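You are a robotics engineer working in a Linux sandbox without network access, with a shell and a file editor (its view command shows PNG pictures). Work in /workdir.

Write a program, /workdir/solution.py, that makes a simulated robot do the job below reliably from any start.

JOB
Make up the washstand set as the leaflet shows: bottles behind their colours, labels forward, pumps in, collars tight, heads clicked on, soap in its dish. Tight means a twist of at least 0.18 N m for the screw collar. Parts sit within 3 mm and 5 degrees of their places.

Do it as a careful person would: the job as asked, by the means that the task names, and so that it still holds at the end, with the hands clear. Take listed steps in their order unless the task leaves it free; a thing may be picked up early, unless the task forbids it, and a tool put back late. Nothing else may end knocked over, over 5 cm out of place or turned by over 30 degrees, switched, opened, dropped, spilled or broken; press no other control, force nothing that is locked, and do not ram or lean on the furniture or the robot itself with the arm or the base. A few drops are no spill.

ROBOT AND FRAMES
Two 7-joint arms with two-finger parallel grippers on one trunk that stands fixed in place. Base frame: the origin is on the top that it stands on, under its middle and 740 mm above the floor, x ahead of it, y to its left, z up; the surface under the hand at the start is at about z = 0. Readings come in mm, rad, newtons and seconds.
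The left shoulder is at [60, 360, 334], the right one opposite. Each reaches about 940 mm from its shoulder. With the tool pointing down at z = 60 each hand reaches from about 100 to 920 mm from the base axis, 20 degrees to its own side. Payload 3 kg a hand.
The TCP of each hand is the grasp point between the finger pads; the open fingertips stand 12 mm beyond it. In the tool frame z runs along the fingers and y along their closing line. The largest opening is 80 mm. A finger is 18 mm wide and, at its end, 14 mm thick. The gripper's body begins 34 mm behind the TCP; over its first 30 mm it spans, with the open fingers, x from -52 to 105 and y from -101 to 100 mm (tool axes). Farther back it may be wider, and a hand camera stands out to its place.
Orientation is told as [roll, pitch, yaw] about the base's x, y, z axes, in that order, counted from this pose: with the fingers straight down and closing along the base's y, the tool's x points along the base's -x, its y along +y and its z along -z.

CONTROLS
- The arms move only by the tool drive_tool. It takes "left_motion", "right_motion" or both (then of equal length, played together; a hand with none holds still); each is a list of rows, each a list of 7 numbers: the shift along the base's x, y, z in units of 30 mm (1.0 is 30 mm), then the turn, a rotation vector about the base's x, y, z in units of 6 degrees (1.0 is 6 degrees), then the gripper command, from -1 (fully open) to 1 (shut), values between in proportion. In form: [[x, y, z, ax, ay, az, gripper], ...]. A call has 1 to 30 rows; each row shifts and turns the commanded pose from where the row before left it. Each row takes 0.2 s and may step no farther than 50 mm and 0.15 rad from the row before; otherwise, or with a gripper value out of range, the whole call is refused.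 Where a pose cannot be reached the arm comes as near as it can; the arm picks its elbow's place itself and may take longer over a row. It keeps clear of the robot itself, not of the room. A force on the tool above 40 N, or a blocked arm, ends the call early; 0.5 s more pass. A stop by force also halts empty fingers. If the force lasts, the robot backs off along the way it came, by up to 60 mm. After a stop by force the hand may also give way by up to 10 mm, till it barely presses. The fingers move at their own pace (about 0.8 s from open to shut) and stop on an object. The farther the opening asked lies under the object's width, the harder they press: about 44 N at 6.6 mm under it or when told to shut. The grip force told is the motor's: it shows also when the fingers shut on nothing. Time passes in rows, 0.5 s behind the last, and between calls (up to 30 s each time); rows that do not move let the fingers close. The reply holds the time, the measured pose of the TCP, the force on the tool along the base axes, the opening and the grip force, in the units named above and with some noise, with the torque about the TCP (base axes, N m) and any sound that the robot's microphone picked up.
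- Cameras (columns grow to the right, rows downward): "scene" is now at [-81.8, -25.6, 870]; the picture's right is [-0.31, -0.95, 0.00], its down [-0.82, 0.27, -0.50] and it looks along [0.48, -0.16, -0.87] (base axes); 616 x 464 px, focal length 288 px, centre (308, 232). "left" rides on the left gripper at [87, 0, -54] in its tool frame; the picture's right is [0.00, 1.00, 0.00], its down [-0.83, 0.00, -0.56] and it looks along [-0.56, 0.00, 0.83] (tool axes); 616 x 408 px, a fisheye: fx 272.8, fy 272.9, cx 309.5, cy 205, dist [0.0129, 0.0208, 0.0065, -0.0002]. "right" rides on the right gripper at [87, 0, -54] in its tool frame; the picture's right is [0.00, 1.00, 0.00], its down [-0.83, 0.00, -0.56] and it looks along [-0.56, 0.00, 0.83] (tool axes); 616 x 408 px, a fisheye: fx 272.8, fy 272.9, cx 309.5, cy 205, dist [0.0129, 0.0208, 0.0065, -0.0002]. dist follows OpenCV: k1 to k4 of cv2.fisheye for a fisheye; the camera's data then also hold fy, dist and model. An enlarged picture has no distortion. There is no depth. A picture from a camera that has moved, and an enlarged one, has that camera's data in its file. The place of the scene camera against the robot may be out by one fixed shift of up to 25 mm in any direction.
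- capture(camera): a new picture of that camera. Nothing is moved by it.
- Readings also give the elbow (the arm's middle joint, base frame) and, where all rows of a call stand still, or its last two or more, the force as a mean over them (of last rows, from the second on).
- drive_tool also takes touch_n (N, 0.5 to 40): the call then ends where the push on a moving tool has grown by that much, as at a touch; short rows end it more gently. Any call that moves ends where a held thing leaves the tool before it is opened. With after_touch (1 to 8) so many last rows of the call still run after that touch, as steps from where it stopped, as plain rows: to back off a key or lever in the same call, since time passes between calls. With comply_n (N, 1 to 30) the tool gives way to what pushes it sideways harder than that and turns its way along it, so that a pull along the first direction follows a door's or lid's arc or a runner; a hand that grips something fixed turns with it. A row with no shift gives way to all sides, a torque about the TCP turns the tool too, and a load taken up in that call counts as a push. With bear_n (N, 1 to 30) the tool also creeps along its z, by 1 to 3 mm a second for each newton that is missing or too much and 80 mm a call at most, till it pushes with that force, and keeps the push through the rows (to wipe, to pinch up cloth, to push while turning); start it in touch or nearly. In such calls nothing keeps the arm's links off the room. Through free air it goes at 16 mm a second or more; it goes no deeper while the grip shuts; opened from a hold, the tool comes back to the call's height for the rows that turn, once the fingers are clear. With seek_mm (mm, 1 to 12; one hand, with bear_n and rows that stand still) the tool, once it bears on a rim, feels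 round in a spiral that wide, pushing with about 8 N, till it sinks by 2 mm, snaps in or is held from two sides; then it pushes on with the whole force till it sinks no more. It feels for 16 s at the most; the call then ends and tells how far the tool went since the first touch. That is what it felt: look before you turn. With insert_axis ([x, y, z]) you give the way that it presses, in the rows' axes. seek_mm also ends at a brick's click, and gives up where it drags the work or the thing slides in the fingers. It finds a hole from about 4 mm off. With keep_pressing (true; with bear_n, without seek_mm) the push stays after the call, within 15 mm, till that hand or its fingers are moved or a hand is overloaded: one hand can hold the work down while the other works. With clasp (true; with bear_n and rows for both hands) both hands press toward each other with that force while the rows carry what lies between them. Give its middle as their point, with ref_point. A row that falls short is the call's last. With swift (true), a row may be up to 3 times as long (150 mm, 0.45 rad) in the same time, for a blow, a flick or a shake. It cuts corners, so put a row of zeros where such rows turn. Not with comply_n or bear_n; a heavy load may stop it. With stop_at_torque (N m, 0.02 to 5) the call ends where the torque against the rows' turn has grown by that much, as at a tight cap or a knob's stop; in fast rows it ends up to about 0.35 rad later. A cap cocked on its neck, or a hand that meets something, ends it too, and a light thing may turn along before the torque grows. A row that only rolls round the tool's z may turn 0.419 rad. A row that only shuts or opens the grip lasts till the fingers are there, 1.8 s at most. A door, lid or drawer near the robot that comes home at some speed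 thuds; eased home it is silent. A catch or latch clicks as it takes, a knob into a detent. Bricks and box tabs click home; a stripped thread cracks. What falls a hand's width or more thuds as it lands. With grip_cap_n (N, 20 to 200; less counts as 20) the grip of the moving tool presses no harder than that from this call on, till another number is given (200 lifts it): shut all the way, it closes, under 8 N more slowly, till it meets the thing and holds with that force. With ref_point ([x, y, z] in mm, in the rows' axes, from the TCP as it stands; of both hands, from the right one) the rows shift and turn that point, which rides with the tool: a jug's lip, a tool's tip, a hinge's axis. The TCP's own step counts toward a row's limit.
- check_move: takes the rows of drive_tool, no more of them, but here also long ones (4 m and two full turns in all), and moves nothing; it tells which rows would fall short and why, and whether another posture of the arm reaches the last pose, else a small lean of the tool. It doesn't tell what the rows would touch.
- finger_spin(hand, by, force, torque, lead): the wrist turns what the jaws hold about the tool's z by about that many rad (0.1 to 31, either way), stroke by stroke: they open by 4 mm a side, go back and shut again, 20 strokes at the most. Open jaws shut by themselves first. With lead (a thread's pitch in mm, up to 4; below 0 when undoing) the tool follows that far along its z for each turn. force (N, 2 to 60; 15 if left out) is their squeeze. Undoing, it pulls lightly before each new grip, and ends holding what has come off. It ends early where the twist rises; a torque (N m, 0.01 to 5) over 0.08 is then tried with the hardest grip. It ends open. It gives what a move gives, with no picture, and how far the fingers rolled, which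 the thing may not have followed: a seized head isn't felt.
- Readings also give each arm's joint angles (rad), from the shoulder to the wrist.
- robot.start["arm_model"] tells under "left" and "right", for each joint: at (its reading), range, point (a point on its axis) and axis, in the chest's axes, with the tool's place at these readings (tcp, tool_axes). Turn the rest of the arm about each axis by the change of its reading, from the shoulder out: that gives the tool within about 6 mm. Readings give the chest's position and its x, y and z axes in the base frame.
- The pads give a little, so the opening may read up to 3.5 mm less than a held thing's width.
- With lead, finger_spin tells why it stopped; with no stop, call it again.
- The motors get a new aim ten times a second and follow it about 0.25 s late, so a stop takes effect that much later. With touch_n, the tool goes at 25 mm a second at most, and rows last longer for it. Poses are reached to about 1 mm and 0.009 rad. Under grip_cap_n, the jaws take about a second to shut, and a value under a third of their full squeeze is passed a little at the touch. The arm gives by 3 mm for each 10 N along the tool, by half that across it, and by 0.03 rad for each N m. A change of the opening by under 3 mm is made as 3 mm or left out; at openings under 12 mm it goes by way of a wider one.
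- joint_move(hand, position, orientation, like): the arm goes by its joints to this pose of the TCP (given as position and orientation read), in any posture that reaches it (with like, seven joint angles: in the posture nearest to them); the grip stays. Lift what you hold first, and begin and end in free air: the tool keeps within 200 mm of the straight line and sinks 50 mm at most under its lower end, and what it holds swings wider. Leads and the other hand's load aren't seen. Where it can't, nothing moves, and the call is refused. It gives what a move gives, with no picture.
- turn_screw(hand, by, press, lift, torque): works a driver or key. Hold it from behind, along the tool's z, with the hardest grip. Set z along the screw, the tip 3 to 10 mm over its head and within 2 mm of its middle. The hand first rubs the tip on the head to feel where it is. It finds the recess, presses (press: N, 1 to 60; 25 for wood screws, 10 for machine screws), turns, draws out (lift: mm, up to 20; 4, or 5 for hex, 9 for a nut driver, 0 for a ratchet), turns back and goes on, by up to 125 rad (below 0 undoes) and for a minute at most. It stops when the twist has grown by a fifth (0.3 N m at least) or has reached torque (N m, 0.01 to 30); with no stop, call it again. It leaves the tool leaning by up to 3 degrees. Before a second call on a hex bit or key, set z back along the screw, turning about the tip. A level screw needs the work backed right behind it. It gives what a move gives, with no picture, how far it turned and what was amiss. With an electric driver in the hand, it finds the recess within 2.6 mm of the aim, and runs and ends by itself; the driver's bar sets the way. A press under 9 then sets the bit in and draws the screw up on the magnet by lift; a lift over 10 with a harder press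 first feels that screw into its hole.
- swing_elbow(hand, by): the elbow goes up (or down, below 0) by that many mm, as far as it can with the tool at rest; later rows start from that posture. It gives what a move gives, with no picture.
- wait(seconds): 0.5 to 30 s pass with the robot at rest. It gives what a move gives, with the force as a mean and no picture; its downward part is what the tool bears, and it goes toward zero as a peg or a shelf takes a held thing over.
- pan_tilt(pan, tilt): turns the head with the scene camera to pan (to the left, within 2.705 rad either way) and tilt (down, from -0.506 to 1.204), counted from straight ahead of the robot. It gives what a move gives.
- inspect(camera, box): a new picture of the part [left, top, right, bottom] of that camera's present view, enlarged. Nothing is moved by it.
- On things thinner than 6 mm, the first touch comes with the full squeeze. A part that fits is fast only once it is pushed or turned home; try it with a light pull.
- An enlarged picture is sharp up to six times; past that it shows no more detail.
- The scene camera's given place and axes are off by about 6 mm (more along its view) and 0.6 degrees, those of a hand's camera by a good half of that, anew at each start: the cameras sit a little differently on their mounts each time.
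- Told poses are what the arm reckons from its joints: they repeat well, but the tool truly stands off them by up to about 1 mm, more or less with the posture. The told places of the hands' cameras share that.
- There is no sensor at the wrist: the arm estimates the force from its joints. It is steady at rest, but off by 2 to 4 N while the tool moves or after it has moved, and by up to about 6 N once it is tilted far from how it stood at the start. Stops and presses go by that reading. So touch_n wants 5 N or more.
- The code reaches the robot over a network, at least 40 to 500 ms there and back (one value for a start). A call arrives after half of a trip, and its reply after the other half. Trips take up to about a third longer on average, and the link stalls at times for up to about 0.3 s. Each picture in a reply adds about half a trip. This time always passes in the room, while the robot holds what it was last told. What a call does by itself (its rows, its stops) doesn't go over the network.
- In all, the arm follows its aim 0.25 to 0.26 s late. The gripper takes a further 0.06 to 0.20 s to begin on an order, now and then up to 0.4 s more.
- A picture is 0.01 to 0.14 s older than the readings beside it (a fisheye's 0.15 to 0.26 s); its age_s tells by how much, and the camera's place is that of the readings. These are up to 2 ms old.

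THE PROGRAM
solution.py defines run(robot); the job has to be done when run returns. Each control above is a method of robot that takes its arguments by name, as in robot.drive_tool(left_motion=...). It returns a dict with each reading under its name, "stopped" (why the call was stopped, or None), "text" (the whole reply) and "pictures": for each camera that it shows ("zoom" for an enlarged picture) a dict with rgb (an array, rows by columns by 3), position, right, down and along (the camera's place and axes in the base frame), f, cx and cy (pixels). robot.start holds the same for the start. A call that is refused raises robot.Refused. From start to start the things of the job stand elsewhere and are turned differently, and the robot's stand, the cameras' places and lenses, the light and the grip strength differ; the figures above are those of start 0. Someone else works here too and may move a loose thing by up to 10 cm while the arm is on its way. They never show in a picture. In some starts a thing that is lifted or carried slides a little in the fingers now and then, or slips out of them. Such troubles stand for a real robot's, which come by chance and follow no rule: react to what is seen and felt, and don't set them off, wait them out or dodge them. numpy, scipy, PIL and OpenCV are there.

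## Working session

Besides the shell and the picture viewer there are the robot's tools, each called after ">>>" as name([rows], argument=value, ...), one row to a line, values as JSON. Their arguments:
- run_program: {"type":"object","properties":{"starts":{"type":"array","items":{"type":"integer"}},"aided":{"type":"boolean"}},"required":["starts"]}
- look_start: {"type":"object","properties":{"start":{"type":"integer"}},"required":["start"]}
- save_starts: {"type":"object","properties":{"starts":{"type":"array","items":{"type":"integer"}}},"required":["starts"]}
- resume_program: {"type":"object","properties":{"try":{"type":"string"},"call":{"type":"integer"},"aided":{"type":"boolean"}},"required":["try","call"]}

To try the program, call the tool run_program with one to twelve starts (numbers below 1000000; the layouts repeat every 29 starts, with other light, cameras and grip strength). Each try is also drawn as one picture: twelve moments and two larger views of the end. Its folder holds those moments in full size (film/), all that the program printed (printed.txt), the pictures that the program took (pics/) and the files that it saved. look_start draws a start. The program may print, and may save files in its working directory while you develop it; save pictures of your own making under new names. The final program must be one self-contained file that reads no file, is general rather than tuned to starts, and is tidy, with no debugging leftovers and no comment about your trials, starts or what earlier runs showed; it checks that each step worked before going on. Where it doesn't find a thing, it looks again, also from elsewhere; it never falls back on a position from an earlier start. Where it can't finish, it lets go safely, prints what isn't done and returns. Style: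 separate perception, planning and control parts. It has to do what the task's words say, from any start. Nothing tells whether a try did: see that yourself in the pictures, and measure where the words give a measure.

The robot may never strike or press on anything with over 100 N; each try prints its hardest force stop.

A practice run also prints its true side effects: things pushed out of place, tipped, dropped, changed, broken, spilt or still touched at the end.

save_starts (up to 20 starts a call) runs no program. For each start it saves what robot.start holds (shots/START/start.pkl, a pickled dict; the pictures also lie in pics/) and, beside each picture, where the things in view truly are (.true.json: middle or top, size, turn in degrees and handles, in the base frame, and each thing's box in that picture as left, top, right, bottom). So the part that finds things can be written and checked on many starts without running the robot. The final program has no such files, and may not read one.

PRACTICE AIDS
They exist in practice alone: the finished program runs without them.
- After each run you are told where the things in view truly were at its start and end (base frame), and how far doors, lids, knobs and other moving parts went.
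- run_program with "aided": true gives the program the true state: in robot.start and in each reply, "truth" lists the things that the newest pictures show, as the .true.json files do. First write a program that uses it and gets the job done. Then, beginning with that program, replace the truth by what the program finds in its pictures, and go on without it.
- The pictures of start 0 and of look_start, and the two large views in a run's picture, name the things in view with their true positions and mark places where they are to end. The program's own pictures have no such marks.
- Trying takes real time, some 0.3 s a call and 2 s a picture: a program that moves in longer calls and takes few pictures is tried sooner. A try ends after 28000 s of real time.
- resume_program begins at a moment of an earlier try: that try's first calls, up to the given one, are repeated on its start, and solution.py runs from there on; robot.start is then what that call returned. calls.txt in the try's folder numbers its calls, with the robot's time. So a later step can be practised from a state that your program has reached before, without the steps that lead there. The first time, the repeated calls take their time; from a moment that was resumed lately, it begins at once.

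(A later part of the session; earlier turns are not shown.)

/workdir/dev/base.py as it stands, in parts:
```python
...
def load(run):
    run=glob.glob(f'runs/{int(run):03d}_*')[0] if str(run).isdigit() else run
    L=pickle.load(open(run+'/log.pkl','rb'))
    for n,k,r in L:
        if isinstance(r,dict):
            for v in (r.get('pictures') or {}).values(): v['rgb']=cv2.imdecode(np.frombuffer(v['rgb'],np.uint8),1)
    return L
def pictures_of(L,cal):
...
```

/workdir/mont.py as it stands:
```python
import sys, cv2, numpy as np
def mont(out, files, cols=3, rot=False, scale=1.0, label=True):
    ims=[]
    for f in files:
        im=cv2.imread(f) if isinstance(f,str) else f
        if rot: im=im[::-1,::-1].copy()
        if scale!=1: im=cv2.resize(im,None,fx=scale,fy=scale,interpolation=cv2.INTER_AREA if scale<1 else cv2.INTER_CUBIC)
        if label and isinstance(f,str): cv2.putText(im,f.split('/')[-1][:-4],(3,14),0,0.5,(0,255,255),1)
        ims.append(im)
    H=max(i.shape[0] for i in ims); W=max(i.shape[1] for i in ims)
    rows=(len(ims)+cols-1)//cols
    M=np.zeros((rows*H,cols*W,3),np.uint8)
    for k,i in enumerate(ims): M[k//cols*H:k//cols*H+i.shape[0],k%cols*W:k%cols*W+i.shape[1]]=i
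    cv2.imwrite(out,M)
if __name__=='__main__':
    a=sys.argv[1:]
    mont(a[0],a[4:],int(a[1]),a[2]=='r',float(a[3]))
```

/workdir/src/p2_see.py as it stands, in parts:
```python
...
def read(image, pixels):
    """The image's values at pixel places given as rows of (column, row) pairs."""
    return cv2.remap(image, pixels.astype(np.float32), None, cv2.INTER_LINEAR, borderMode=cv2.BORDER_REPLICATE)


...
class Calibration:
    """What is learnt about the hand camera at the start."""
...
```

```bash
cd /workdir && cat > tmp/q.py <<'E'
exec(open('dev/base.py').read())
L=load('runs/013_start0')
last={}
for i,(n,k,r) in enumerate(L):
    if isinstance(r,dict) and r.get('truth') and i>140:
        for t in r['truth']:
            if any(x in t['name'] for x in('insert','head','collar')) and abs(t['centre'][0]-410)<80 and t['centre'][2]>60 and t['centre'][1]>-340:
                key=(t['name'],int((t['centre'][0]-330)//52)); v=(t['centre'],t['yaw'],t['tilt'],t['foot_top_z'])
                if last.get(key)!=v: print(i,key,v)
                last[key]=v
for i in (1747,1748,1771,1772,1797,1798,1755,1779,1805): print(i,L[i][1].get('touch_n'),L[i][2]['right_position'],L[i][2]['right_force'],L[i][2]['stopped'] and L[i][2]['text'].split('\n')[-1][:20],len(L[i][1]['right_motion']))
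print([t for t in L[1758][2]['truth'] if 'head' in t['name'] or 'insert' in t['name']][:2])
E
python3 tmp/q.py; ls runs/013_start0/pics | tail -22 | tr '\n' ' '
```

```text
152 ('pump insert', 0) ([363.0, -299.0, 210.0], 52.0, 0, [141.0, 280.0])
154 ('pump insert', 0) ([353.0, -313.0, 210.0], 52.0, 0, [140.0, 279.0])
155 ('pump insert', 0) ([353.0, -312.0, 117.0], 52.0, 0, [47.0, 186.0])
156 ('pump insert', 0) ([354.0, -312.0, 90.0], 52.0, 0, [20.0, 159.0])
168 ('pump insert', 1) ([419.0, -247.0, 210.0], 37.0, 0, [141.0, 280.0])
169 ('pump insert', 1) ([418.0, -247.0, 210.0], 37.0, 0, [141.0, 280.0])
170 ('pump insert', 1) ([415.0, -248.0, 214.0], 37.0, 0, [144.0, 284.0])
171 ('pump insert', 1) ([415.0, -248.0, 214.0], 37.0, 0, [144.0, 283.0])
172 ('pump insert', 1) ([401.0, -253.0, 214.0], 37.0, 1, [144.0, 283.0])
173 ('pump insert', 1) ([401.0, -253.0, 121.0], 37.0, 1, [51.0, 191.0])
174 ('pump insert', 1) ([401.0, -253.0, 91.0], 37.0, 1, [22.0, 161.0])
175 ('pump insert', 1) ([405.0, -251.0, 90.0], 40.0, 0, [20.0, 159.0])
188 ('pump insert', 2) ([459.0, -176.0, 258.0], -128.0, 0, [188.0, 327.0])
189 ('pump insert', 2) ([460.0, -175.0, 209.0], -128.0, 0, [139.0, 279.0])
190 ('pump insert', 2) ([459.0, -175.0, 209.0], -128.0, 0, [140.0, 279.0])
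191 ('pump insert', 2) ([455.0, -190.0, 210.0], -128.0, 1, [140.0, 280.0])
192 ('pump insert', 2) ([456.0, -190.0, 117.0], -128.0, 1, [48.0, 187.0])
193 ('pump insert', 2) ([457.0, -190.0, 89.0], -128.0, 0, [20.0, 159.0])
194 ('pump insert', 2) ([457.0, -190.0, 90.0], -128.0, 0, [20.0, 159.0])
210 ('screw collar', 0) ([374.0, -289.0, 181.0], 61.0, 0, [172.0, 190.0])
211 ('screw collar', 0) ([373.0, -289.0, 181.0], 61.0, 0, [172.0, 190.0])
212 ('screw collar', 0) ([354.0, -312.0, 181.0], 61.0, 0, [172.0, 190.0])
213 ('screw collar', 0) ([354.0, -312.0, 155.0], 62.0, 0, [146.0, 165.0])
214 ('screw collar', 0) ([354.0, -312.0, 128.0], 62.0, 0, [119.0, 137.0])
221 ('screw collar', 0) ([354.0, -312.0, 128.0], 62.0, 0, [119.0, 138.0])
222 ('pump insert', 0) ([354.0, -312.0, 89.0], 50.0, 0, [20.0, 159.0])
222 ('screw collar', 0) ([354.0, -313.0, 127.0], -59.0, 0, [118.0, 137.0])
223 ('pump insert', 0) ([354.0, -312.0, 90.0], 51.0, 0, [20.0, 159.0])
223 ('screw collar', 0) ([354.0, -313.0, 128.0], -56.0, 0, [119.0, 137.0])
224 ('pump insert', 0) ([355.0, -313.0, 90.0], 51.0, 0, [20.0, 159.0])
224 ('screw collar', 0) ([354.0, -313.0, 127.0], -56.0, 0, [118.0, 136.0])
225 ('pump insert', 0) ([355.0, -313.0, 90.0], 51.0, 1, [20.0, 159.0])
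225 ('screw collar', 0) ([354.0, -312.0, 128.0], -57.0, 1, [119.0, 137.0])
226 ('pump insert', 0) ([355.0, -313.0, 90.0], 48.0, 0, [20.0, 159.0])
226 ('screw collar', 0) ([354.0, -313.0, 127.0], -177.0, 0, [118.0, 136.0])
227 ('pump insert', 0) ([354.0, -313.0, 90.0], 48.0, 0, [20.0, 159.0])
229 ('pump insert', 0) ([354.0, -312.0, 90.0], 50.0, 0, [20.0, 159.0])
229 ('screw collar', 0) ([354.0, -312.0, 127.0], -177.0, 0, [117.0, 136.0])
230 ('pump insert', 0) ([354.0, -312.0, 90.0], 49.0, 0, [20.0, 159.0])
230 ('screw collar', 0) ([354.0, -313.0, 125.0], 63.0, 0, [116.0, 135.0])
231 ('screw collar', 0) ([354.0, -313.0, 126.0], 63.0, 0, [117.0, 135.0])
233 ('pump insert', 0) ([354.0, -312.0, 90.0], 50.0, 0, [20.0, 159.0])
233 ('screw collar', 0) ([354.0, -312.0, 126.0], 63.0, 0, [117.0, 135.0])
234 ('pump insert', 2) ([457.0, -190.0, 90.0], -129.0, 0, [20.0, 159.0])
234 ('pump insert', 0) ([354.0, -312.0, 89.0], 50.0, 0, [20.0, 159.0])
234 ('screw collar', 0) ([354.0, -313.0, 124.0], -58.0, 0, [115.0, 134.0])
235 ('pump insert', 0) ([354.0, -312.0, 90.0], 50.0, 0, [20.0, 159.0])
235 ('screw collar', 0) ([354.0, -313.0, 125.0], -58.0, 0, [116.0, 134.0])
237 ('screw collar', 0) ([354.0, -312.0, 125.0], -58.0, 0, [116.0, 134.0])
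238 ('pump insert', 0) ([354.0, -312.0, 89.0], 50.0, 0, [20.0, 159.0])
238 ('screw collar', 0) ([354.0, -313.0, 123.0], -178.0, 0, [114.0, 133.0])
239 ('pump insert', 0) ([354.0, -313.0, 90.0], 50.0, 0, [20.0, 159.0])
239 ('screw collar', 0) ([354.0, -313.0, 123.0], -178.0, 0, [114.0, 132.0])
241 ('screw collar', 0) ([354.0, -313.0, 124.0], -178.0, 0, [114.0, 133.0])
242 ('screw collar', 0) ([354.0, -313.0, 122.0], 62.0, 0, [113.0, 132.0])
243 ('pump insert', 0) ([355.0, -313.0, 90.0], 50.0, 0, [20.0, 159.0])
247 ('pump insert', 0) ([354.0, -313.0, 90.0], 50.0, 0, [20.0, 159.0])
247 ('screw collar', 0) ([354.0, -313.0, 122.0], 62.0, 0, [113.0, 131.0])
253 ('screw collar', 0) ([354.0, -313.0, 123.0], 62.0, 0, [113.0, 132.0])
254 ('pump insert', 0) ([355.0, -313.0, 89.0], 50.0, 0, [20.0, 159.0])
254 ('screw collar', 0) ([354.0, -313.0, 121.0], -59.0, 0, [112.0, 131.0])
259 ('pump insert', 0) ([354.0, -313.0, 90.0], 50.0, 0, [20.0, 159.0])
259 ('screw collar', 0) ([354.0, -313.0, 121.0], -59.0, 0, [112.0, 130.0])
265 ('screw collar', 0) ([354.0, -313.0, 122.0], -59.0, 0, [112.0, 131.0])
266 ('pump insert', 0) ([354.0, -313.0, 89.0], 49.0, 0, [20.0, 159.0])
266 ('screw collar', 0) ([354.0, -313.0, 121.0], -148.0, 0, [112.0, 130.0])
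278 ('pump insert', 1) ([417.0, -262.0, 95.0], 39.0, 23, [26.0, 165.0])
278 ('pump insert', 0) ([353.0, -311.0, 91.0], 51.0, 2, [20.0, 161.0])
278 ('screw collar', 0) ([352.0, -309.0, 122.0], -147.0, 2, [112.0, 132.0])
279 ('pump insert', 1) ([417.0, -262.0, 95.0], 39.0, 22, [26.0, 165.0])
283 ('pump insert', 0) ([355.0, -313.0, 89.0], 51.0, 0, [20.0, 159.0])
283 ('screw collar', 0) ([354.0, -313.0, 121.0], -146.0, 0, [112.0, 130.0])
288 ('pump insert', 1) ([418.0, -265.0, 93.0], 39.0, 16, [22.0, 164.0])
289 ('pump insert', 1) ([418.0, -264.0, 93.0], 39.0, 15, [22.0, 164.0])
289 ('pump insert', 0) ([355.0, -313.0, 90.0], 51.0, 0, [20.0, 159.0])
290 ('screw collar', 0) ([354.0, -312.0, 121.0], -146.0, 0, [112.0, 130.0])
291 ('pump insert', 1) ([405.0, -252.0, 90.0], 38.0, 0, [20.0, 159.0])
291 ('screw collar', 0) ([354.0, -313.0, 121.0], -146.0, 0, [112.0, 130.0])
295 ('pump insert', 0) ([355.0, -313.0, 89.0], 51.0, 0, [20.0, 159.0])
301 ('pump insert', 0) ([355.0, -313.0, 90.0], 51.0, 0, [20.0, 159.0])
302 ('pump insert', 0) ([354.0, -313.0, 90.0], 49.0, 0, [20.0, 160.0])
302 ('screw collar', 0) ([353.0, -313.0, 122.0], -149.0, 0, [112.0, 131.0])
307 ('pump insert', 0) ([355.0, -313.0, 89.0], 49.0, 0, [20.0, 159.0])
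307 ('screw collar', 0) ([354.0, -313.0, 121.0], -148.0, 0, [112.0, 130.0])
313 ('pump insert', 0) ([354.0, -313.0, 90.0], 49.0, 0, [20.0, 159.0])
313 ('screw collar', 0) ([354.0, -312.0, 121.0], -148.0, 0, [112.0, 130.0])
314 ('screw collar', 0) ([354.0, -312.0, 121.0], -149.0, 0, [112.0, 130.0])
319 ('pump insert', 0) ([354.0, -313.0, 89.0], 49.0, 0, [20.0, 159.0])
319 ('screw collar', 0) ([354.0, -313.0, 121.0], -148.0, 0, [112.0, 130.0])
336 ('screw collar', 1) ([414.0, -239.0, 181.0], -101.0, 0, [172.0, 190.0])
338 ('screw collar', 1) ([404.0, -252.0, 181.0], -102.0, 0, [172.0, 190.0])
339 ('screw collar', 1) ([404.0, -252.0, 155.0], -102.0, 0, [146.0, 164.0])
340 ('pump insert', 1) ([405.0, -253.0, 90.0], 38.0, 0, [20.0, 159.0])
340 ('screw collar', 1) ([405.0, -252.0, 129.0], -102.0, 0, [119.0, 138.0])
341 ('pump insert', 1) ([402.0, -251.0, 91.0], 38.0, 3, [20.0, 161.0])
341 ('screw collar', 1) ([401.0, -249.0, 129.0], -102.0, 3, [119.0, 139.0])
342 ('pump insert', 1) ([406.0, -253.0, 90.0], 38.0, 0, [20.0, 159.0])
342 ('screw collar', 1) ([405.0, -252.0, 128.0], -102.0, 0, [119.0, 137.0])
347 ('screw collar', 1) ([406.0, -252.0, 129.0], -102.0, 0, [119.0, 138.0])
348 ('pump insert', 1) ([406.0, -252.0, 90.0], 36.0, 0, [20.0, 159.0])
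348 ('screw collar', 1) ([406.0, -252.0, 128.0], 138.0, 1, [118.0, 137.0])
349 ('pump insert', 1) ([405.0, -251.0, 90.0], 36.0, 0, [20.0, 159.0])
349 ('screw collar', 1) ([405.0, -251.0, 127.0], 138.0, 0, [118.0, 136.0])
351 ('screw collar', 1) ([405.0, -252.0, 128.0], 138.0, 0, [118.0, 137.0])
352 ('pump insert', 1) ([406.0, -252.0, 90.0], 36.0, 1, [20.0, 159.0])
352 ('screw collar', 1) ([406.0, -253.0, 127.0], 18.0, 1, [117.0, 136.0])
353 ('pump insert', 1) ([406.0, -251.0, 90.0], 36.0, 0, [20.0, 159.0])
353 ('screw collar', 1) ([405.0, -251.0, 126.0], 18.0, 0, [117.0, 135.0])
355 ('screw collar', 1) ([405.0, -251.0, 127.0], 18.0, 0, [117.0, 136.0])
356 ('pump insert', 1) ([407.0, -252.0, 90.0], 37.0, 1, [20.0, 159.0])
356 ('screw collar', 1) ([407.0, -253.0, 126.0], -102.0, 1, [116.0, 135.0])
357 ('pump insert', 1) ([406.0, -252.0, 90.0], 37.0, 0, [20.0, 159.0])
357 ('screw collar', 1) ([406.0, -252.0, 125.0], -102.0, 0, [116.0, 134.0])
359 ('pump insert', 1) ([406.0, -252.0, 90.0], 37.0, 0, [21.0, 160.0])
359 ('screw collar', 1) ([406.0, -252.0, 126.0], -102.0, 0, [117.0, 135.0])
360 ('pump insert', 1) ([406.0, -252.0, 90.0], 35.0, 1, [20.0, 159.0])
360 ('screw collar', 1) ([406.0, -252.0, 125.0], 138.0, 1, [116.0, 134.0])
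361 ('pump insert', 1) ([405.0, -252.0, 90.0], 38.0, 0, [20.0, 159.0])
361 ('screw collar', 1) ([405.0, -252.0, 124.0], 140.0, 0, [115.0, 133.0])
363 ('screw collar', 1) ([405.0, -252.0, 125.0], 140.0, 0, [115.0, 134.0])
364 ('pump insert', 1) ([406.0, -253.0, 90.0], 37.0, 1, [20.0, 159.0])
364 ('screw collar', 1) ([407.0, -252.0, 124.0], 20.0, 1, [114.0, 133.0])
365 ('pump insert', 1) ([405.0, -251.0, 90.0], 41.0, 0, [20.0, 159.0])
365 ('screw collar', 1) ([405.0, -252.0, 124.0], 20.0, 0, [115.0, 133.0])
368 ('pump insert', 1) ([406.0, -252.0, 90.0], 41.0, 1, [20.0, 159.0])
368 ('screw collar', 1) ([406.0, -252.0, 123.0], -100.0, 1, [113.0, 132.0])
369 ('screw collar', 1) ([406.0, -253.0, 123.0], -100.0, 1, [113.0, 132.0])
373 ('pump insert', 1) ([405.0, -252.0, 90.0], 41.0, 0, [20.0, 159.0])
373 ('screw collar', 1) ([405.0, -252.0, 123.0], -100.0, 0, [114.0, 132.0])
380 ('pump insert', 1) ([406.0, -252.0, 90.0], 40.0, 1, [20.0, 159.0])
380 ('pump insert', 0) ([355.0, -313.0, 89.0], 49.0, 0, [20.0, 159.0])
380 ('screw collar', 1) ([406.0, -252.0, 122.0], 140.0, 1, [113.0, 131.0])
381 ('pump insert', 1) ([406.0, -252.0, 90.0], 41.0, 1, [20.0, 159.0])
385 ('pump insert', 1) ([405.0, -251.0, 90.0], 41.0, 0, [20.0, 159.0])
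385 ('screw collar', 1) ([405.0, -251.0, 122.0], 140.0, 0, [113.0, 131.0])
391 ('pump insert', 1) ([405.0, -251.0, 90.0], 42.0, 0, [20.0, 159.0])
391 ('screw collar', 1) ([406.0, -251.0, 122.0], 140.0, 0, [113.0, 131.0])
392 ('pump insert', 1) ([405.0, -252.0, 90.0], 41.0, 1, [20.0, 159.0])
392 ('screw collar', 1) ([406.0, -252.0, 121.0], 65.0, 1, [112.0, 131.0])
394 ('screw collar', 1) ([406.0, -252.0, 121.0], 65.0, 1, [112.0, 130.0])
396 ('pump insert', 1) ([405.0, -252.0, 90.0], 40.0, 1, [20.0, 159.0])
397 ('pump insert', 1) ([405.0, -251.0, 89.0], 41.0, 0, [20.0, 159.0])
397 ('screw collar', 1) ([405.0, -252.0, 121.0], 65.0, 0, [112.0, 130.0])
404 ('pump insert', 1) ([405.0, -251.0, 89.0], 40.0, 0, [20.0, 159.0])
404 ('screw collar', 1) ([406.0, -252.0, 121.0], 56.0, 0, [112.0, 130.0])
409 ('screw collar', 1) ([405.0, -252.0, 121.0], 56.0, 0, [112.0, 130.0])
414 ('screw collar', 1) ([405.0, -251.0, 121.0], 56.0, 0, [112.0, 130.0])
415 ('pump insert', 1) ([405.0, -251.0, 89.0], 41.0, 0, [20.0, 159.0])
415 ('screw collar', 1) ([405.0, -252.0, 121.0], 56.0, 0, [112.0, 130.0])
416 ('pump insert', 1) ([405.0, -252.0, 89.0], 43.0, 0, [20.0, 159.0])
416 ('screw collar', 1) ([405.0, -252.0, 121.0], 55.0, 0, [112.0, 130.0])
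418 ('pump insert', 1) ([405.0, -251.0, 89.0], 43.0, 0, [20.0, 159.0])
427 ('screw collar', 1) ([406.0, -252.0, 121.0], 55.0, 0, [112.0, 130.0])
428 ('pump insert', 1) ([405.0, -251.0, 89.0], 45.0, 0, [20.0, 159.0])
428 ('screw collar', 1) ([405.0, -251.0, 121.0], 57.0, 0, [112.0, 130.0])
429 ('screw collar', 1) ([405.0, -252.0, 121.0], 57.0, 0, [112.0, 130.0])
440 ('pump insert', 1) ([405.0, -251.0, 89.0], 44.0, 0, [20.0, 159.0])
440 ('screw collar', 1) ([405.0, -251.0, 121.0], 56.0, 0, [112.0, 130.0])
451 ('pump insert', 1) ([405.0, -251.0, 90.0], 44.0, 0, [20.0, 159.0])
451 ('screw collar', 1) ([406.0, -251.0, 121.0], 56.0, 0, [112.0, 130.0])
452 ('pump insert', 1) ([406.0, -250.0, 90.0], 44.0, 1, [20.0, 160.0])
452 ('screw collar', 1) ([406.0, -250.0, 121.0], 56.0, 1, [112.0, 131.0])
457 ('pump insert', 1) ([405.0, -251.0, 89.0], 44.0, 0, [20.0, 159.0])
457 ('screw collar', 1) ([405.0, -252.0, 121.0], 56.0, 0, [112.0, 130.0])
464 ('pump insert', 1) ([405.0, -251.0, 89.0], 45.0, 0, [20.0, 159.0])
464 ('screw collar', 1) ([405.0, -251.0, 121.0], 57.0, 0, [112.0, 130.0])
465 ('screw collar', 1) ([405.0, -252.0, 121.0], 57.0, 0, [112.0, 130.0])
475 ('screw collar', 1) ([405.0, -251.0, 121.0], 57.0, 0, [112.0, 130.0])
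476 ('pump insert', 1) ([405.0, -252.0, 90.0], 40.0, 0, [20.0, 159.0])
476 ('screw collar', 1) ([406.0, -252.0, 121.0], 52.0, 0, [112.0, 130.0])
481 ('pump insert', 1) ([405.0, -251.0, 89.0], 40.0, 0, [20.0, 159.0])
481 ('screw collar', 1) ([405.0, -251.0, 121.0], 52.0, 0, [112.0, 130.0])
487 ('pump insert', 1) ([405.0, -251.0, 90.0], 40.0, 0, [20.0, 159.0])
487 ('screw collar', 1) ([406.0, -251.0, 121.0], 52.0, 0, [112.0, 130.0])
488 ('pump insert', 1) ([405.0, -251.0, 89.0], 45.0, 0, [20.0, 159.0])
488 ('screw collar', 1) ([406.0, -251.0, 121.0], 57.0, 0, [112.0, 130.0])
489 ('screw collar', 1) ([406.0, -252.0, 121.0], 57.0, 0, [112.0, 130.0])
493 ('screw collar', 1) ([405.0, -251.0, 121.0], 57.0, 0, [112.0, 130.0])
499 ('screw collar', 1) ([405.0, -252.0, 121.0], 57.0, 0, [112.0, 130.0])
500 ('pump insert', 1) ([405.0, -251.0, 89.0], 44.0, 0, [20.0, 159.0])
500 ('screw collar', 1) ([405.0, -252.0, 121.0], 56.0, 0, [112.0, 130.0])
512 ('pump insert', 1) ([405.0, -251.0, 90.0], 45.0, 0, [20.0, 159.0])
512 ('screw collar', 1) ([405.0, -252.0, 121.0], 57.0, 0, [112.0, 130.0])
517 ('pump insert', 1) ([405.0, -251.0, 89.0], 45.0, 0, [20.0, 159.0])
517 ('screw collar', 1) ([405.0, -251.0, 121.0], 57.0, 0, [112.0, 130.0])
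523 ('pump insert', 1) ([405.0, -251.0, 90.0], 45.0, 0, [20.0, 159.0])
523 ('screw collar', 1) ([406.0, -251.0, 121.0], 57.0, 0, [112.0, 130.0])
524 ('pump insert', 1) ([405.0, -251.0, 90.0], 44.0, 0, [20.0, 159.0])
524 ('screw collar', 1) ([406.0, -251.0, 121.0], 56.0, 0, [112.0, 130.0])
529 ('pump insert', 1) ([405.0, -251.0, 89.0], 44.0, 0, [20.0, 159.0])
529 ('screw collar', 1) ([405.0, -252.0, 121.0], 56.0, 0, [112.0, 130.0])
536 ('pump insert', 1) ([405.0, -251.0, 90.0], 44.0, 0, [20.0, 159.0])
536 ('screw collar', 1) ([405.0, -252.0, 121.0], 55.0, 0, [112.0, 130.0])
537 ('pump insert', 1) ([405.0, -251.0, 89.0], 44.0, 0, [20.0, 159.0])
548 ('pump insert', 1) ([405.0, -251.0, 90.0], 44.0, 0, [20.0, 159.0])
548 ('screw collar', 1) ([405.0, -252.0, 121.0], 54.0, 0, [112.0, 130.0])
549 ('pump insert', 1) ([405.0, -251.0, 89.0], 44.0, 0, [20.0, 159.0])
553 ('screw collar', 1) ([405.0, -251.0, 121.0], 54.0, 0, [112.0, 130.0])
560 ('pump insert', 1) ([405.0, -251.0, 89.0], 45.0, 0, [20.0, 159.0])
560 ('screw collar', 1) ([405.0, -251.0, 121.0], 55.0, 0, [112.0, 130.0])
565 ('screw collar', 1) ([405.0, -252.0, 121.0], 55.0, 0, [112.0, 130.0])
571 ('pump insert', 1) ([405.0, -251.0, 90.0], 45.0, 0, [20.0, 159.0])
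571 ('screw collar', 1) ([405.0, -251.0, 121.0], 55.0, 0, [112.0, 130.0])
572 ('pump insert', 1) ([405.0, -251.0, 89.0], 45.0, 0, [20.0, 159.0])
572 ('screw collar', 1) ([405.0, -252.0, 121.0], 55.0, 0, [112.0, 130.0])
584 ('pump insert', 1) ([405.0, -251.0, 90.0], 43.0, 0, [20.0, 159.0])
< truncated lines 207-501 >
...) ([458.0, -190.0, 89.0], -127.0, 0, [20.0, 159.0])
1401 ('screw collar', 2) ([457.0, -190.0, 121.0], 137.0, 0, [112.0, 130.0])
1407 ('pump insert', 2) ([458.0, -190.0, 90.0], -127.0, 0, [20.0, 159.0])
1407 ('screw collar', 2) ([457.0, -189.0, 121.0], 137.0, 0, [112.0, 130.0])
1408 ('pump insert', 2) ([458.0, -190.0, 90.0], -130.0, 1, [20.0, 159.0])
1408 ('pump insert', 0) ([353.0, -311.0, 89.0], 48.0, 0, [20.0, 159.0])
1408 ('screw collar', 2) ([458.0, -189.0, 121.0], 131.0, 1, [112.0, 130.0])
1409 ('pump insert', 0) ([354.0, -311.0, 89.0], 48.0, 0, [20.0, 159.0])
1413 ('pump insert', 2) ([458.0, -190.0, 89.0], -129.0, 0, [20.0, 159.0])
1413 ('screw collar', 2) ([457.0, -189.0, 121.0], 132.0, 0, [112.0, 130.0])
1420 ('pump insert', 2) ([458.0, -190.0, 90.0], -127.0, 0, [20.0, 159.0])
1420 ('pump insert', 0) ([353.0, -311.0, 89.0], 48.0, 0, [20.0, 159.0])
1420 ('screw collar', 2) ([457.0, -190.0, 121.0], 134.0, 0, [112.0, 130.0])
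1421 ('screw collar', 2) ([457.0, -189.0, 121.0], 134.0, 0, [112.0, 130.0])
1424 ('pump insert', 0) ([354.0, -311.0, 89.0], 48.0, 0, [20.0, 159.0])
1425 ('pump insert', 2) ([458.0, -190.0, 89.0], -127.0, 0, [20.0, 159.0])
1425 ('screw collar', 2) ([457.0, -190.0, 121.0], 134.0, 0, [112.0, 130.0])
1431 ('pump insert', 2) ([458.0, -190.0, 90.0], -128.0, 0, [20.0, 159.0])
1431 ('screw collar', 2) ([457.0, -189.0, 121.0], 134.0, 0, [112.0, 130.0])
1432 ('pump insert', 2) ([458.0, -190.0, 90.0], -130.0, 0, [20.0, 159.0])
1432 ('screw collar', 2) ([458.0, -190.0, 121.0], 130.0, 0, [112.0, 130.0])
1433 ('screw collar', 2) ([458.0, -189.0, 121.0], 131.0, 0, [112.0, 130.0])
1437 ('pump insert', 2) ([458.0, -190.0, 89.0], -130.0, 0, [20.0, 159.0])
1437 ('screw collar', 2) ([457.0, -190.0, 121.0], 131.0, 0, [112.0, 130.0])
1443 ('pump insert', 2) ([458.0, -190.0, 90.0], -130.0, 0, [20.0, 159.0])
1444 ('pump insert', 2) ([458.0, -190.0, 90.0], -128.0, 0, [20.0, 159.0])
1444 ('pump insert', 0) ([353.0, -311.0, 89.0], 48.0, 0, [20.0, 159.0])
1449 ('pump insert', 2) ([458.0, -190.0, 89.0], -128.0, 0, [20.0, 159.0])
1455 ('pump insert', 2) ([458.0, -190.0, 90.0], -128.0, 0, [20.0, 159.0])
1455 ('screw collar', 2) ([457.0, -189.0, 121.0], 131.0, 0, [112.0, 130.0])
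1456 ('pump insert', 2) ([458.0, -190.0, 90.0], -127.0, 0, [20.0, 159.0])
1456 ('screw collar', 2) ([457.0, -189.0, 121.0], 132.0, 0, [112.0, 130.0])
1459 ('pump insert', 0) ([354.0, -311.0, 89.0], 48.0, 0, [20.0, 159.0])
1461 ('pump insert', 2) ([458.0, -190.0, 89.0], -127.0, 0, [20.0, 159.0])
1461 ('screw collar', 2) ([457.0, -190.0, 121.0], 132.0, 0, [112.0, 130.0])
1467 ('pump insert', 2) ([458.0, -190.0, 90.0], -127.0, 0, [20.0, 159.0])
1468 ('pump insert', 2) ([458.0, -190.0, 89.0], -131.0, 0, [20.0, 159.0])
1468 ('pump insert', 0) ([353.0, -311.0, 89.0], 48.0, 0, [20.0, 159.0])
1468 ('screw collar', 2) ([457.0, -190.0, 121.0], 128.0, 0, [112.0, 130.0])
1469 ('pump insert', 2) ([458.0, -190.0, 90.0], -131.0, 0, [20.0, 159.0])
1472 ('pump insert', 2) ([458.0, -190.0, 89.0], -131.0, 0, [20.0, 159.0])
1472 ('pump insert', 0) ([354.0, -311.0, 89.0], 48.0, 0, [20.0, 159.0])
1480 ('pump insert', 2) ([458.0, -190.0, 89.0], -127.0, 0, [20.0, 159.0])
1480 ('pump insert', 0) ([353.0, -311.0, 89.0], 48.0, 0, [20.0, 159.0])
1480 ('screw collar', 2) ([457.0, -190.0, 121.0], 132.0, 0, [112.0, 130.0])
1491 ('pump insert', 2) ([458.0, -190.0, 90.0], -127.0, 0, [20.0, 159.0])
1492 ('pump insert', 2) ([458.0, -190.0, 90.0], -128.0, 0, [20.0, 159.0])
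1492 ('screw collar', 2) ([457.0, -190.0, 121.0], 131.0, 0, [112.0, 130.0])
1497 ('pump insert', 2) ([458.0, -190.0, 89.0], -128.0, 0, [20.0, 159.0])
1497 ('screw collar', 2) ([458.0, -190.0, 121.0], 131.0, 0, [112.0, 130.0])
1503 ('pump insert', 2) ([458.0, -190.0, 90.0], -128.0, 0, [20.0, 159.0])
1503 ('screw collar', 2) ([457.0, -189.0, 121.0], 131.0, 0, [112.0, 130.0])
1504 ('pump insert', 2) ([458.0, -190.0, 90.0], -127.0, 0, [20.0, 159.0])
1504 ('screw collar', 2) ([458.0, -190.0, 121.0], 132.0, 0, [112.0, 130.0])
1505 ('pump insert', 0) ([354.0, -311.0, 89.0], 48.0, 0, [20.0, 159.0])
1505 ('screw collar', 2) ([458.0, -189.0, 121.0], 132.0, 0, [112.0, 130.0])
1509 ('pump insert', 2) ([458.0, -190.0, 89.0], -127.0, 0, [20.0, 159.0])
1509 ('screw collar', 2) ([457.0, -190.0, 121.0], 132.0, 0, [112.0, 130.0])
1515 ('pump insert', 2) ([458.0, -190.0, 90.0], -127.0, 0, [20.0, 159.0])
1516 ('screw collar', 2) ([457.0, -190.0, 121.0], 135.0, 0, [112.0, 130.0])
1521 ('pump insert', 2) ([458.0, -190.0, 89.0], -127.0, 0, [20.0, 159.0])
1527 ('pump insert', 2) ([458.0, -190.0, 90.0], -127.0, 0, [20.0, 159.0])
1527 ('screw collar', 2) ([457.0, -189.0, 121.0], 135.0, 0, [112.0, 130.0])
1528 ('pump insert', 2) ([458.0, -191.0, 90.0], -130.0, 0, [20.0, 159.0])
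1528 ('screw collar', 2) ([458.0, -190.0, 121.0], 131.0, 0, [112.0, 130.0])
1529 ('pump insert', 2) ([458.0, -190.0, 89.0], -130.0, 0, [20.0, 159.0])
1533 ('screw collar', 2) ([457.0, -190.0, 121.0], 131.0, 0, [112.0, 130.0])
1539 ('pump insert', 2) ([458.0, -190.0, 90.0], -130.0, 0, [20.0, 159.0])
1539 ('screw collar', 2) ([457.0, -189.0, 121.0], 131.0, 0, [112.0, 130.0])
1540 ('pump insert', 2) ([458.0, -190.0, 90.0], -127.0, 0, [20.0, 159.0])
1540 ('screw collar', 2) ([457.0, -190.0, 121.0], 134.0, 0, [112.0, 130.0])
1541 ('screw collar', 0) ([353.0, -311.0, 121.0], -147.0, 0, [112.0, 130.0])
1545 ('pump insert', 2) ([458.0, -190.0, 89.0], -127.0, 0, [20.0, 159.0])
1551 ('pump insert', 2) ([458.0, -190.0, 90.0], -127.0, 0, [20.0, 159.0])
1552 ('pump insert', 2) ([458.0, -190.0, 90.0], -130.0, 0, [20.0, 159.0])
1552 ('screw collar', 2) ([457.0, -190.0, 121.0], 130.0, 0, [112.0, 130.0])
1553 ('screw collar', 2) ([457.0, -190.0, 121.0], 131.0, 0, [112.0, 130.0])
1555 ('screw collar', 2) ([457.0, -190.0, 121.0], 130.0, 0, [112.0, 130.0])
1557 ('pump insert', 2) ([458.0, -190.0, 89.0], -130.0, 0, [20.0, 159.0])
1557 ('screw collar', 2) ([458.0, -190.0, 121.0], 130.0, 0, [112.0, 130.0])
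1563 ('pump insert', 2) ([458.0, -190.0, 90.0], -130.0, 0, [20.0, 159.0])
1563 ('screw collar', 2) ([457.0, -190.0, 121.0], 130.0, 0, [112.0, 130.0])
1564 ('pump insert', 2) ([458.0, -190.0, 89.0], -128.0, 0, [20.0, 159.0])
1564 ('pump insert', 0) ([353.0, -311.0, 89.0], 48.0, 0, [20.0, 159.0])
1564 ('screw collar', 2) ([457.0, -190.0, 121.0], 131.0, 0, [112.0, 130.0])
1565 ('pump insert', 2) ([458.0, -190.0, 90.0], -128.0, 0, [20.0, 159.0])
1566 ('pump insert', 0) ([354.0, -311.0, 89.0], 48.0, 0, [20.0, 159.0])
1569 ('pump insert', 2) ([458.0, -190.0, 89.0], -128.0, 0, [20.0, 159.0])
1575 ('pump insert', 2) ([458.0, -190.0, 90.0], -128.0, 0, [20.0, 159.0])
1575 ('screw collar', 2) ([457.0, -189.0, 121.0], 131.0, 0, [112.0, 130.0])
1576 ('pump insert', 2) ([458.0, -190.0, 90.0], -127.0, 1, [20.0, 159.0])
1576 ('screw collar', 2) ([458.0, -189.0, 121.0], 132.0, 1, [112.0, 130.0])
1581 ('pump insert', 2) ([459.0, -190.0, 89.0], -129.0, 0, [20.0, 159.0])
1581 ('screw collar', 2) ([458.0, -189.0, 121.0], 130.0, 0, [112.0, 130.0])
1587 ('pump insert', 2) ([459.0, -189.0, 90.0], -129.0, 0, [20.0, 159.0])
1588 ('pump insert', 2) ([458.0, -190.0, 90.0], -128.0, 0, [20.0, 159.0])
1588 ('screw collar', 2) ([458.0, -189.0, 121.0], 131.0, 0, [112.0, 130.0])
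1590 ('pump insert', 0) ([353.0, -311.0, 89.0], 48.0, 0, [20.0, 159.0])
1592 ('pump insert', 2) ([458.0, -189.0, 90.0], -128.0, 0, [20.0, 159.0])
1593 ('pump insert', 2) ([458.0, -190.0, 89.0], -128.0, 0, [20.0, 159.0])
1593 ('screw collar', 2) ([457.0, -189.0, 121.0], 131.0, 0, [112.0, 130.0])
1599 ('pump insert', 2) ([458.0, -190.0, 90.0], -128.0, 0, [20.0, 159.0])
1600 ('screw collar', 2) ([457.0, -189.0, 121.0], 132.0, 0, [112.0, 130.0])
1605 ('pump insert', 2) ([458.0, -190.0, 89.0], -128.0, 0, [20.0, 159.0])
1605 ('screw collar', 2) ([458.0, -190.0, 121.0], 132.0, 0, [112.0, 130.0])
1611 ('pump insert', 2) ([458.0, -190.0, 90.0], -128.0, 0, [20.0, 159.0])
1612 ('pump insert', 2) ([458.0, -190.0, 89.0], -127.0, 0, [20.0, 159.0])
1612 ('screw collar', 2) ([457.0, -190.0, 121.0], 132.0, 0, [112.0, 130.0])
1624 ('pump insert', 2) ([458.0, -190.0, 89.0], -131.0, 0, [20.0, 159.0])
1624 ('screw collar', 2) ([457.0, -190.0, 121.0], 128.0, 0, [112.0, 130.0])
1636 ('pump insert', 2) ([458.0, -190.0, 90.0], -127.0, 0, [20.0, 159.0])
1636 ('screw collar', 2) ([457.0, -190.0, 121.0], 132.0, 0, [112.0, 130.0])
1641 ('pump insert', 2) ([458.0, -190.0, 89.0], -127.0, 0, [20.0, 159.0])
1647 ('pump insert', 2) ([458.0, -190.0, 90.0], -127.0, 0, [20.0, 159.0])
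1653 ('pump insert', 2) ([458.0, -190.0, 89.0], -127.0, 0, [20.0, 159.0])
1659 ('pump insert', 2) ([458.0, -190.0, 90.0], -127.0, 0, [20.0, 159.0])
1659 ('screw collar', 2) ([457.0, -189.0, 121.0], 132.0, 0, [112.0, 130.0])
1660 ('screw collar', 2) ([457.0, -190.0, 121.0], 132.0, 0, [112.0, 130.0])
1665 ('pump insert', 2) ([458.0, -190.0, 89.0], -127.0, 0, [20.0, 159.0])
1671 ('pump insert', 2) ([458.0, -190.0, 90.0], -128.0, 0, [20.0, 159.0])
1671 ('screw collar', 2) ([457.0, -189.0, 121.0], 132.0, 0, [112.0, 130.0])
1672 ('pump insert', 2) ([458.0, -190.0, 89.0], -131.0, 0, [20.0, 159.0])
1672 ('screw collar', 2) ([457.0, -190.0, 121.0], 128.0, 0, [112.0, 130.0])
1673 ('pump insert', 2) ([458.0, -190.0, 90.0], -130.0, 0, [20.0, 159.0])
1674 ('pump insert', 2) ([458.0, -190.0, 90.0], -131.0, 0, [20.0, 159.0])
1677 ('pump insert', 2) ([458.0, -190.0, 89.0], -131.0, 0, [20.0, 159.0])
1683 ('pump insert', 2) ([458.0, -190.0, 90.0], -131.0, 0, [20.0, 159.0])
1684 ('pump insert', 2) ([458.0, -190.0, 90.0], -127.0, 0, [20.0, 159.0])
1684 ('screw collar', 2) ([457.0, -190.0, 121.0], 132.0, 0, [112.0, 130.0])
1689 ('pump insert', 2) ([458.0, -190.0, 89.0], -127.0, 0, [20.0, 159.0])
1695 ('screw collar', 2) ([458.0, -190.0, 121.0], 132.0, 0, [112.0, 130.0])
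1696 ('pump insert', 2) ([458.0, -190.0, 89.0], -130.0, 0, [20.0, 159.0])
1696 ('screw collar', 2) ([457.0, -190.0, 121.0], 128.0, 0, [112.0, 130.0])
1697 ('screw collar', 2) ([457.0, -190.0, 121.0], 129.0, 0, [112.0, 130.0])
1699 ('screw collar', 2) ([457.0, -190.0, 121.0], 128.0, 0, [112.0, 130.0])
1708 ('pump insert', 2) ([458.0, -190.0, 90.0], -127.0, 0, [20.0, 159.0])
1708 ('screw collar', 2) ([457.0, -190.0, 121.0], 131.0, 0, [112.0, 130.0])
1710 ('pump insert', 2) ([458.0, -190.0, 89.0], -127.0, 0, [20.0, 159.0])
1719 ('pump insert', 2) ([458.0, -190.0, 90.0], -127.0, 0, [20.0, 159.0])
1720 ('pump insert', 2) ([458.0, -190.0, 90.0], -131.0, 0, [20.0, 159.0])
1720 ('screw collar', 2) ([457.0, -190.0, 121.0], 127.0, 0, [112.0, 130.0])
1725 ('pump insert', 2) ([458.0, -190.0, 89.0], -131.0, 0, [20.0, 159.0])
1744 ('pump head', 0) ([374.0, -329.0, 186.0], 51.0, 0, [174.0, 198.0])
1745 ('pump head', 0) ([375.0, -329.0, 186.0], 51.0, 0, [174.0, 198.0])
1746 ('pump head', 0) ([363.0, -319.0, 186.0], 50.0, 0, [174.0, 198.0])
1747 ('pump insert', 0) ([354.0, -312.0, 90.0], 50.0, 0, [20.0, 160.0])
1747 ('screw collar', 0) ([353.0, -312.0, 121.0], -146.0, 0, [112.0, 131.0])
1747 ('pump head', 0) ([363.0, -319.0, 165.0], 50.0, 0, [153.0, 177.0])
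1748 ('pump insert', 0) ([354.0, -312.0, 90.0], 50.0, 0, [20.0, 159.0])
1748 ('screw collar', 0) ([354.0, -312.0, 121.0], -146.0, 0, [112.0, 130.0])
1748 ('pump head', 0) ([364.0, -319.0, 164.0], 50.0, 0, [152.0, 176.0])
1749 ('pump insert', 0) ([354.0, -311.0, 89.0], 50.0, 0, [20.0, 159.0])
1749 ('screw collar', 0) ([353.0, -311.0, 121.0], -146.0, 0, [112.0, 130.0])
1749 ('pump head', 0) ([363.0, -319.0, 164.0], 50.0, 1, [151.0, 176.0])
1755 ('screw collar', 0) ([354.0, -311.0, 121.0], -146.0, 0, [112.0, 130.0])
1755 ('pump head', 0) ([363.0, -319.0, 158.0], 50.0, 0, [146.0, 170.0])
1768 ('pump head', 1) ([428.0, -265.0, 185.0], 50.0, 0, [173.0, 197.0])
1770 ('pump head', 1) ([414.0, -258.0, 186.0], 50.0, 0, [174.0, 198.0])
1771 ('pump insert', 1) ([406.0, -250.0, 90.0], 42.0, 0, [21.0, 160.0])
1771 ('screw collar', 1) ([406.0, -250.0, 122.0], 51.0, 0, [113.0, 131.0])
1771 ('pump head', 1) ([414.0, -258.0, 167.0], 50.0, 0, [155.0, 179.0])
1772 ('pump insert', 1) ([406.0, -250.0, 90.0], 42.0, 0, [20.0, 159.0])
1772 ('screw collar', 1) ([407.0, -250.0, 121.0], 51.0, 0, [112.0, 130.0])
1772 ('pump head', 1) ([415.0, -257.0, 166.0], 50.0, 0, [154.0, 178.0])
1773 ('pump insert', 1) ([405.0, -250.0, 89.0], 42.0, 0, [20.0, 159.0])
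1773 ('screw collar', 1) ([405.0, -251.0, 121.0], 51.0, 0, [112.0, 130.0])
1773 ('pump head', 1) ([414.0, -258.0, 166.0], 50.0, 0, [154.0, 178.0])
1779 ('pump insert', 1) ([406.0, -250.0, 89.0], 42.0, 0, [20.0, 159.0])
1779 ('screw collar', 1) ([406.0, -251.0, 121.0], 51.0, 0, [112.0, 130.0])
1779 ('pump head', 1) ([415.0, -258.0, 163.0], 50.0, 0, [151.0, 175.0])
1779 ('pump head', 0) ([363.0, -319.0, 158.0], 50.0, 0, [146.0, 171.0])
1794 ('pump head', 2) ([463.0, -183.0, 186.0], 49.0, 0, [174.0, 198.0])
1796 ('pump head', 2) ([467.0, -197.0, 186.0], 52.0, 1, [173.0, 198.0])
1797 ('pump insert', 2) ([458.0, -189.0, 90.0], -130.0, 0, [21.0, 160.0])
1797 ('pump head', 2) ([468.0, -196.0, 166.0], 52.0, 1, [154.0, 179.0])
1797 ('screw collar', 2) ([458.0, -189.0, 122.0], 128.0, 0, [112.0, 131.0])
1797 ('pump head', 0) ([363.0, -319.0, 159.0], 50.0, 0, [146.0, 171.0])
1798 ('pump insert', 2) ([458.0, -189.0, 90.0], -130.0, 0, [20.0, 159.0])
1798 ('pump head', 2) ([468.0, -196.0, 166.0], 52.0, 1, [153.0, 178.0])
1798 ('screw collar', 2) ([457.0, -189.0, 121.0], 129.0, 0, [112.0, 130.0])
1799 ('pump insert', 2) ([458.0, -190.0, 89.0], -130.0, 0, [20.0, 159.0])
1799 ('pump head', 2) ([467.0, -197.0, 166.0], 52.0, 1, [153.0, 178.0])
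1805 ('pump insert', 2) ([458.0, -190.0, 89.0], -129.0, 0, [20.0, 159.0])
1805 ('pump head', 2) ([468.0, -197.0, 163.0], 52.0, 0, [151.0, 175.0])
1805 ('screw collar', 2) ([458.0, -189.0, 121.0], 129.0, 0, [112.0, 130.0])
1747 7 [354.1, -312.1, 174.2] [-0.6, -0.1, -2.5] stopped in row 12 (r 13
1748 12 [354.6, -312.4, 173.1] [0.7, 1.1, -1.4] stopped in row 5 (ri 7
1771 7 [404.4, -250.1, 176.6] [-0.4, -0.9, -0.9] stopped in row 11 (r 13
1772 12 [405.1, -249.9, 175.2] [0.6, 1.0, 0.4] stopped in row 6 (ri 9
1797 7 [458.2, -189.9, 174.9] [0.1, 1.1, -1.7] stopped in row 11 (r 13
1798 12 [458.3, -190.1, 174.5] [1.1, -0.4, -1.3] stopped in row 5 (ri 8
1755 30 [353.2, -310.3, 182.2] [0.8, -1.3, 2.0] stopped in row 20 (r 23
1779 30 [403.8, -249.7, 186.6] [0.2, -0.6, -0.1] stopped in row 18 (r 23
1805 30 [458.7, -189.1, 186.7] [0.4, -1.1, 0.4] stopped in row 18 (r 23
[{'name': 'pump insert', 'centre': [404.0, -251.0, 89.0], 'size': [24.0, 24.0, 139.0], 'yaw': 42.0, 'tilt': 0, 'foot_top_z': [20.0, 159.0]}, {'name': 'pump insert', 'centre': [458.0, -190.0, 89.0], 'size': [24.0, 24.0, 139.0], 'yaw': -131.0, 'tilt': 0, 'foot_top_z': [20.0, 159.0]}]
211_zoom.json 211_zoom.png 214_zoom.json 214_zoom.png 225_zoom.json 225_zoom.png 232_zoom.json 232_zoom.png 239_zoom.json 239_zoom.png 248_zoom.json 248_zoom.png 255_zoom.json 255_zoom.png 371_zoom.json 371_zoom.png 375_zoom.json 375_zoom.png 384_zoom.json 384_zoom.png 390_zoom.json 390_zoom.png 
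```

```bash
cd /workdir && cat > tmp/q.py <<'E'
exec(open('dev/base.py').read())
L=load('runs/013_start0')
z=0; z0=L[346][2]['right_position'][2]; out=[]
for i in range(347,404):
    n,k,r=L[i]
    if n=='drive_tool':
        z+=30*sum(row[2] for row in k['right_motion']); out.append(f"{i}:{z0+z:.1f}/{r['right_position'][2]}({r['right_force'][2]})")
print(' '.join(out))
for i in range(1808,1815):
    n,k,r=L[i]; print(i,n,{x:np.round(y,2) for x,y in k.items() if x in('position','like')}, r if isinstance(r,str) else np.array(r.get('right_joint angles',0)))
cal=Calibration(); P=pictures_of(L,cal)
ims=[]
for p in P:
    if p.call in(153,169,171,190,1745,1769): cv2.imwrite(f'tmp/p{p.call}.png',p.rgb[...,::-1]); ims.append(f'tmp/p{p.call}.png')
mont('tmp/a.png',ims,3,True,0.8)
E
python3 tmp/q.py
```

```text
347:137.6/137.5(-0.2) 348:136.6/136.7(2.8) 349:136.6/135.3(-0.2) 350:136.6/135.6(-0.9) 351:136.6/135.6(-0.8) 352:135.7/134.8(2.1) 353:135.7/133.7(-0.3) 354:135.7/134.7(0.1) 355:135.7/134.5(0.2) 356:134.7/133.6(2.0) 357:134.7/132.5(-0.9) 358:134.7/132.0(-0.6) 359:134.7/132.8(-1.6) 360:133.7/131.2(2.6) 361:133.7/131.1(0.1) 362:133.7/130.6(-0.7) 363:133.7/130.6(-0.6) 364:132.8/129.9(2.5) 365:132.8/128.8(-0.9) 366:132.8/128.7(0.8) 367:132.8/128.6(0.9) 368:131.8/127.9(1.7) 373:131.8/127.8(-1.1) 378:131.8/126.9(-0.8) 379:131.8/126.9(-0.6) 380:130.8/126.2(2.4) 385:130.8/125.9(-0.3) 390:130.8/125.4(-1.8) 391:130.8/125.3(-1.8) 392:130.1/124.7(0.2) 397:130.1/124.6(-0.2) 402:130.1/124.2(-0.5) 403:130.1/124.2(-0.5)
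1808 inspect {} 0
1809 joint_move {'position': array([ 457.42, -189.77,  250.  ]), 'like': array([ 0.38, -0.23,  0.02,  2.56,  0.  ,  0.82,  0.41])} [ 0.44 -0.23 -0.04  2.56 -0.02  0.82  0.42]
1810 joint_move {'position': array([ 308.43, -104.4 ,  285.35]), 'like': array([ 1.25, -0.63, -0.37,  2.77, -0.55,  0.96,  0.98])} [ 1.25 -0.62 -0.37  2.77 -0.55  0.96  0.98]
1811 joint_move {'position': array([130.44, -57.87, 250.  ]), 'like': array([ 2.12, -1.03, -0.76,  2.99, -1.1 ,  1.1 ,  1.54])} [ 2.15 -1.04 -0.78  2.99 -1.11  1.12  1.55]
1812 joint_move {'position': array([205.26, -18.82, 313.07]), 'like': array([ 1.44, -0.76, -0.1 ,  2.98, -1.51,  0.74, -0.06])} [ 1.39 -0.75 -0.06  2.98 -1.49  0.71 -0.07]
1813 joint_move {'position': array([194.29, -31.78, 198.7 ]), 'like': array([ 0.76, -0.48,  0.57,  2.97, -1.91,  0.38, -1.67])} [ 0.75 -0.48  0.57  2.97 -1.9   0.38 -1.68]
1814 joint_move {'position': array([ 113.41, -130.91,   80.71]), 'like': array([ 0.07, -0.21,  1.23,  2.96, -2.32,  0.03, -3.27])} it found no way there; nothing moved
```

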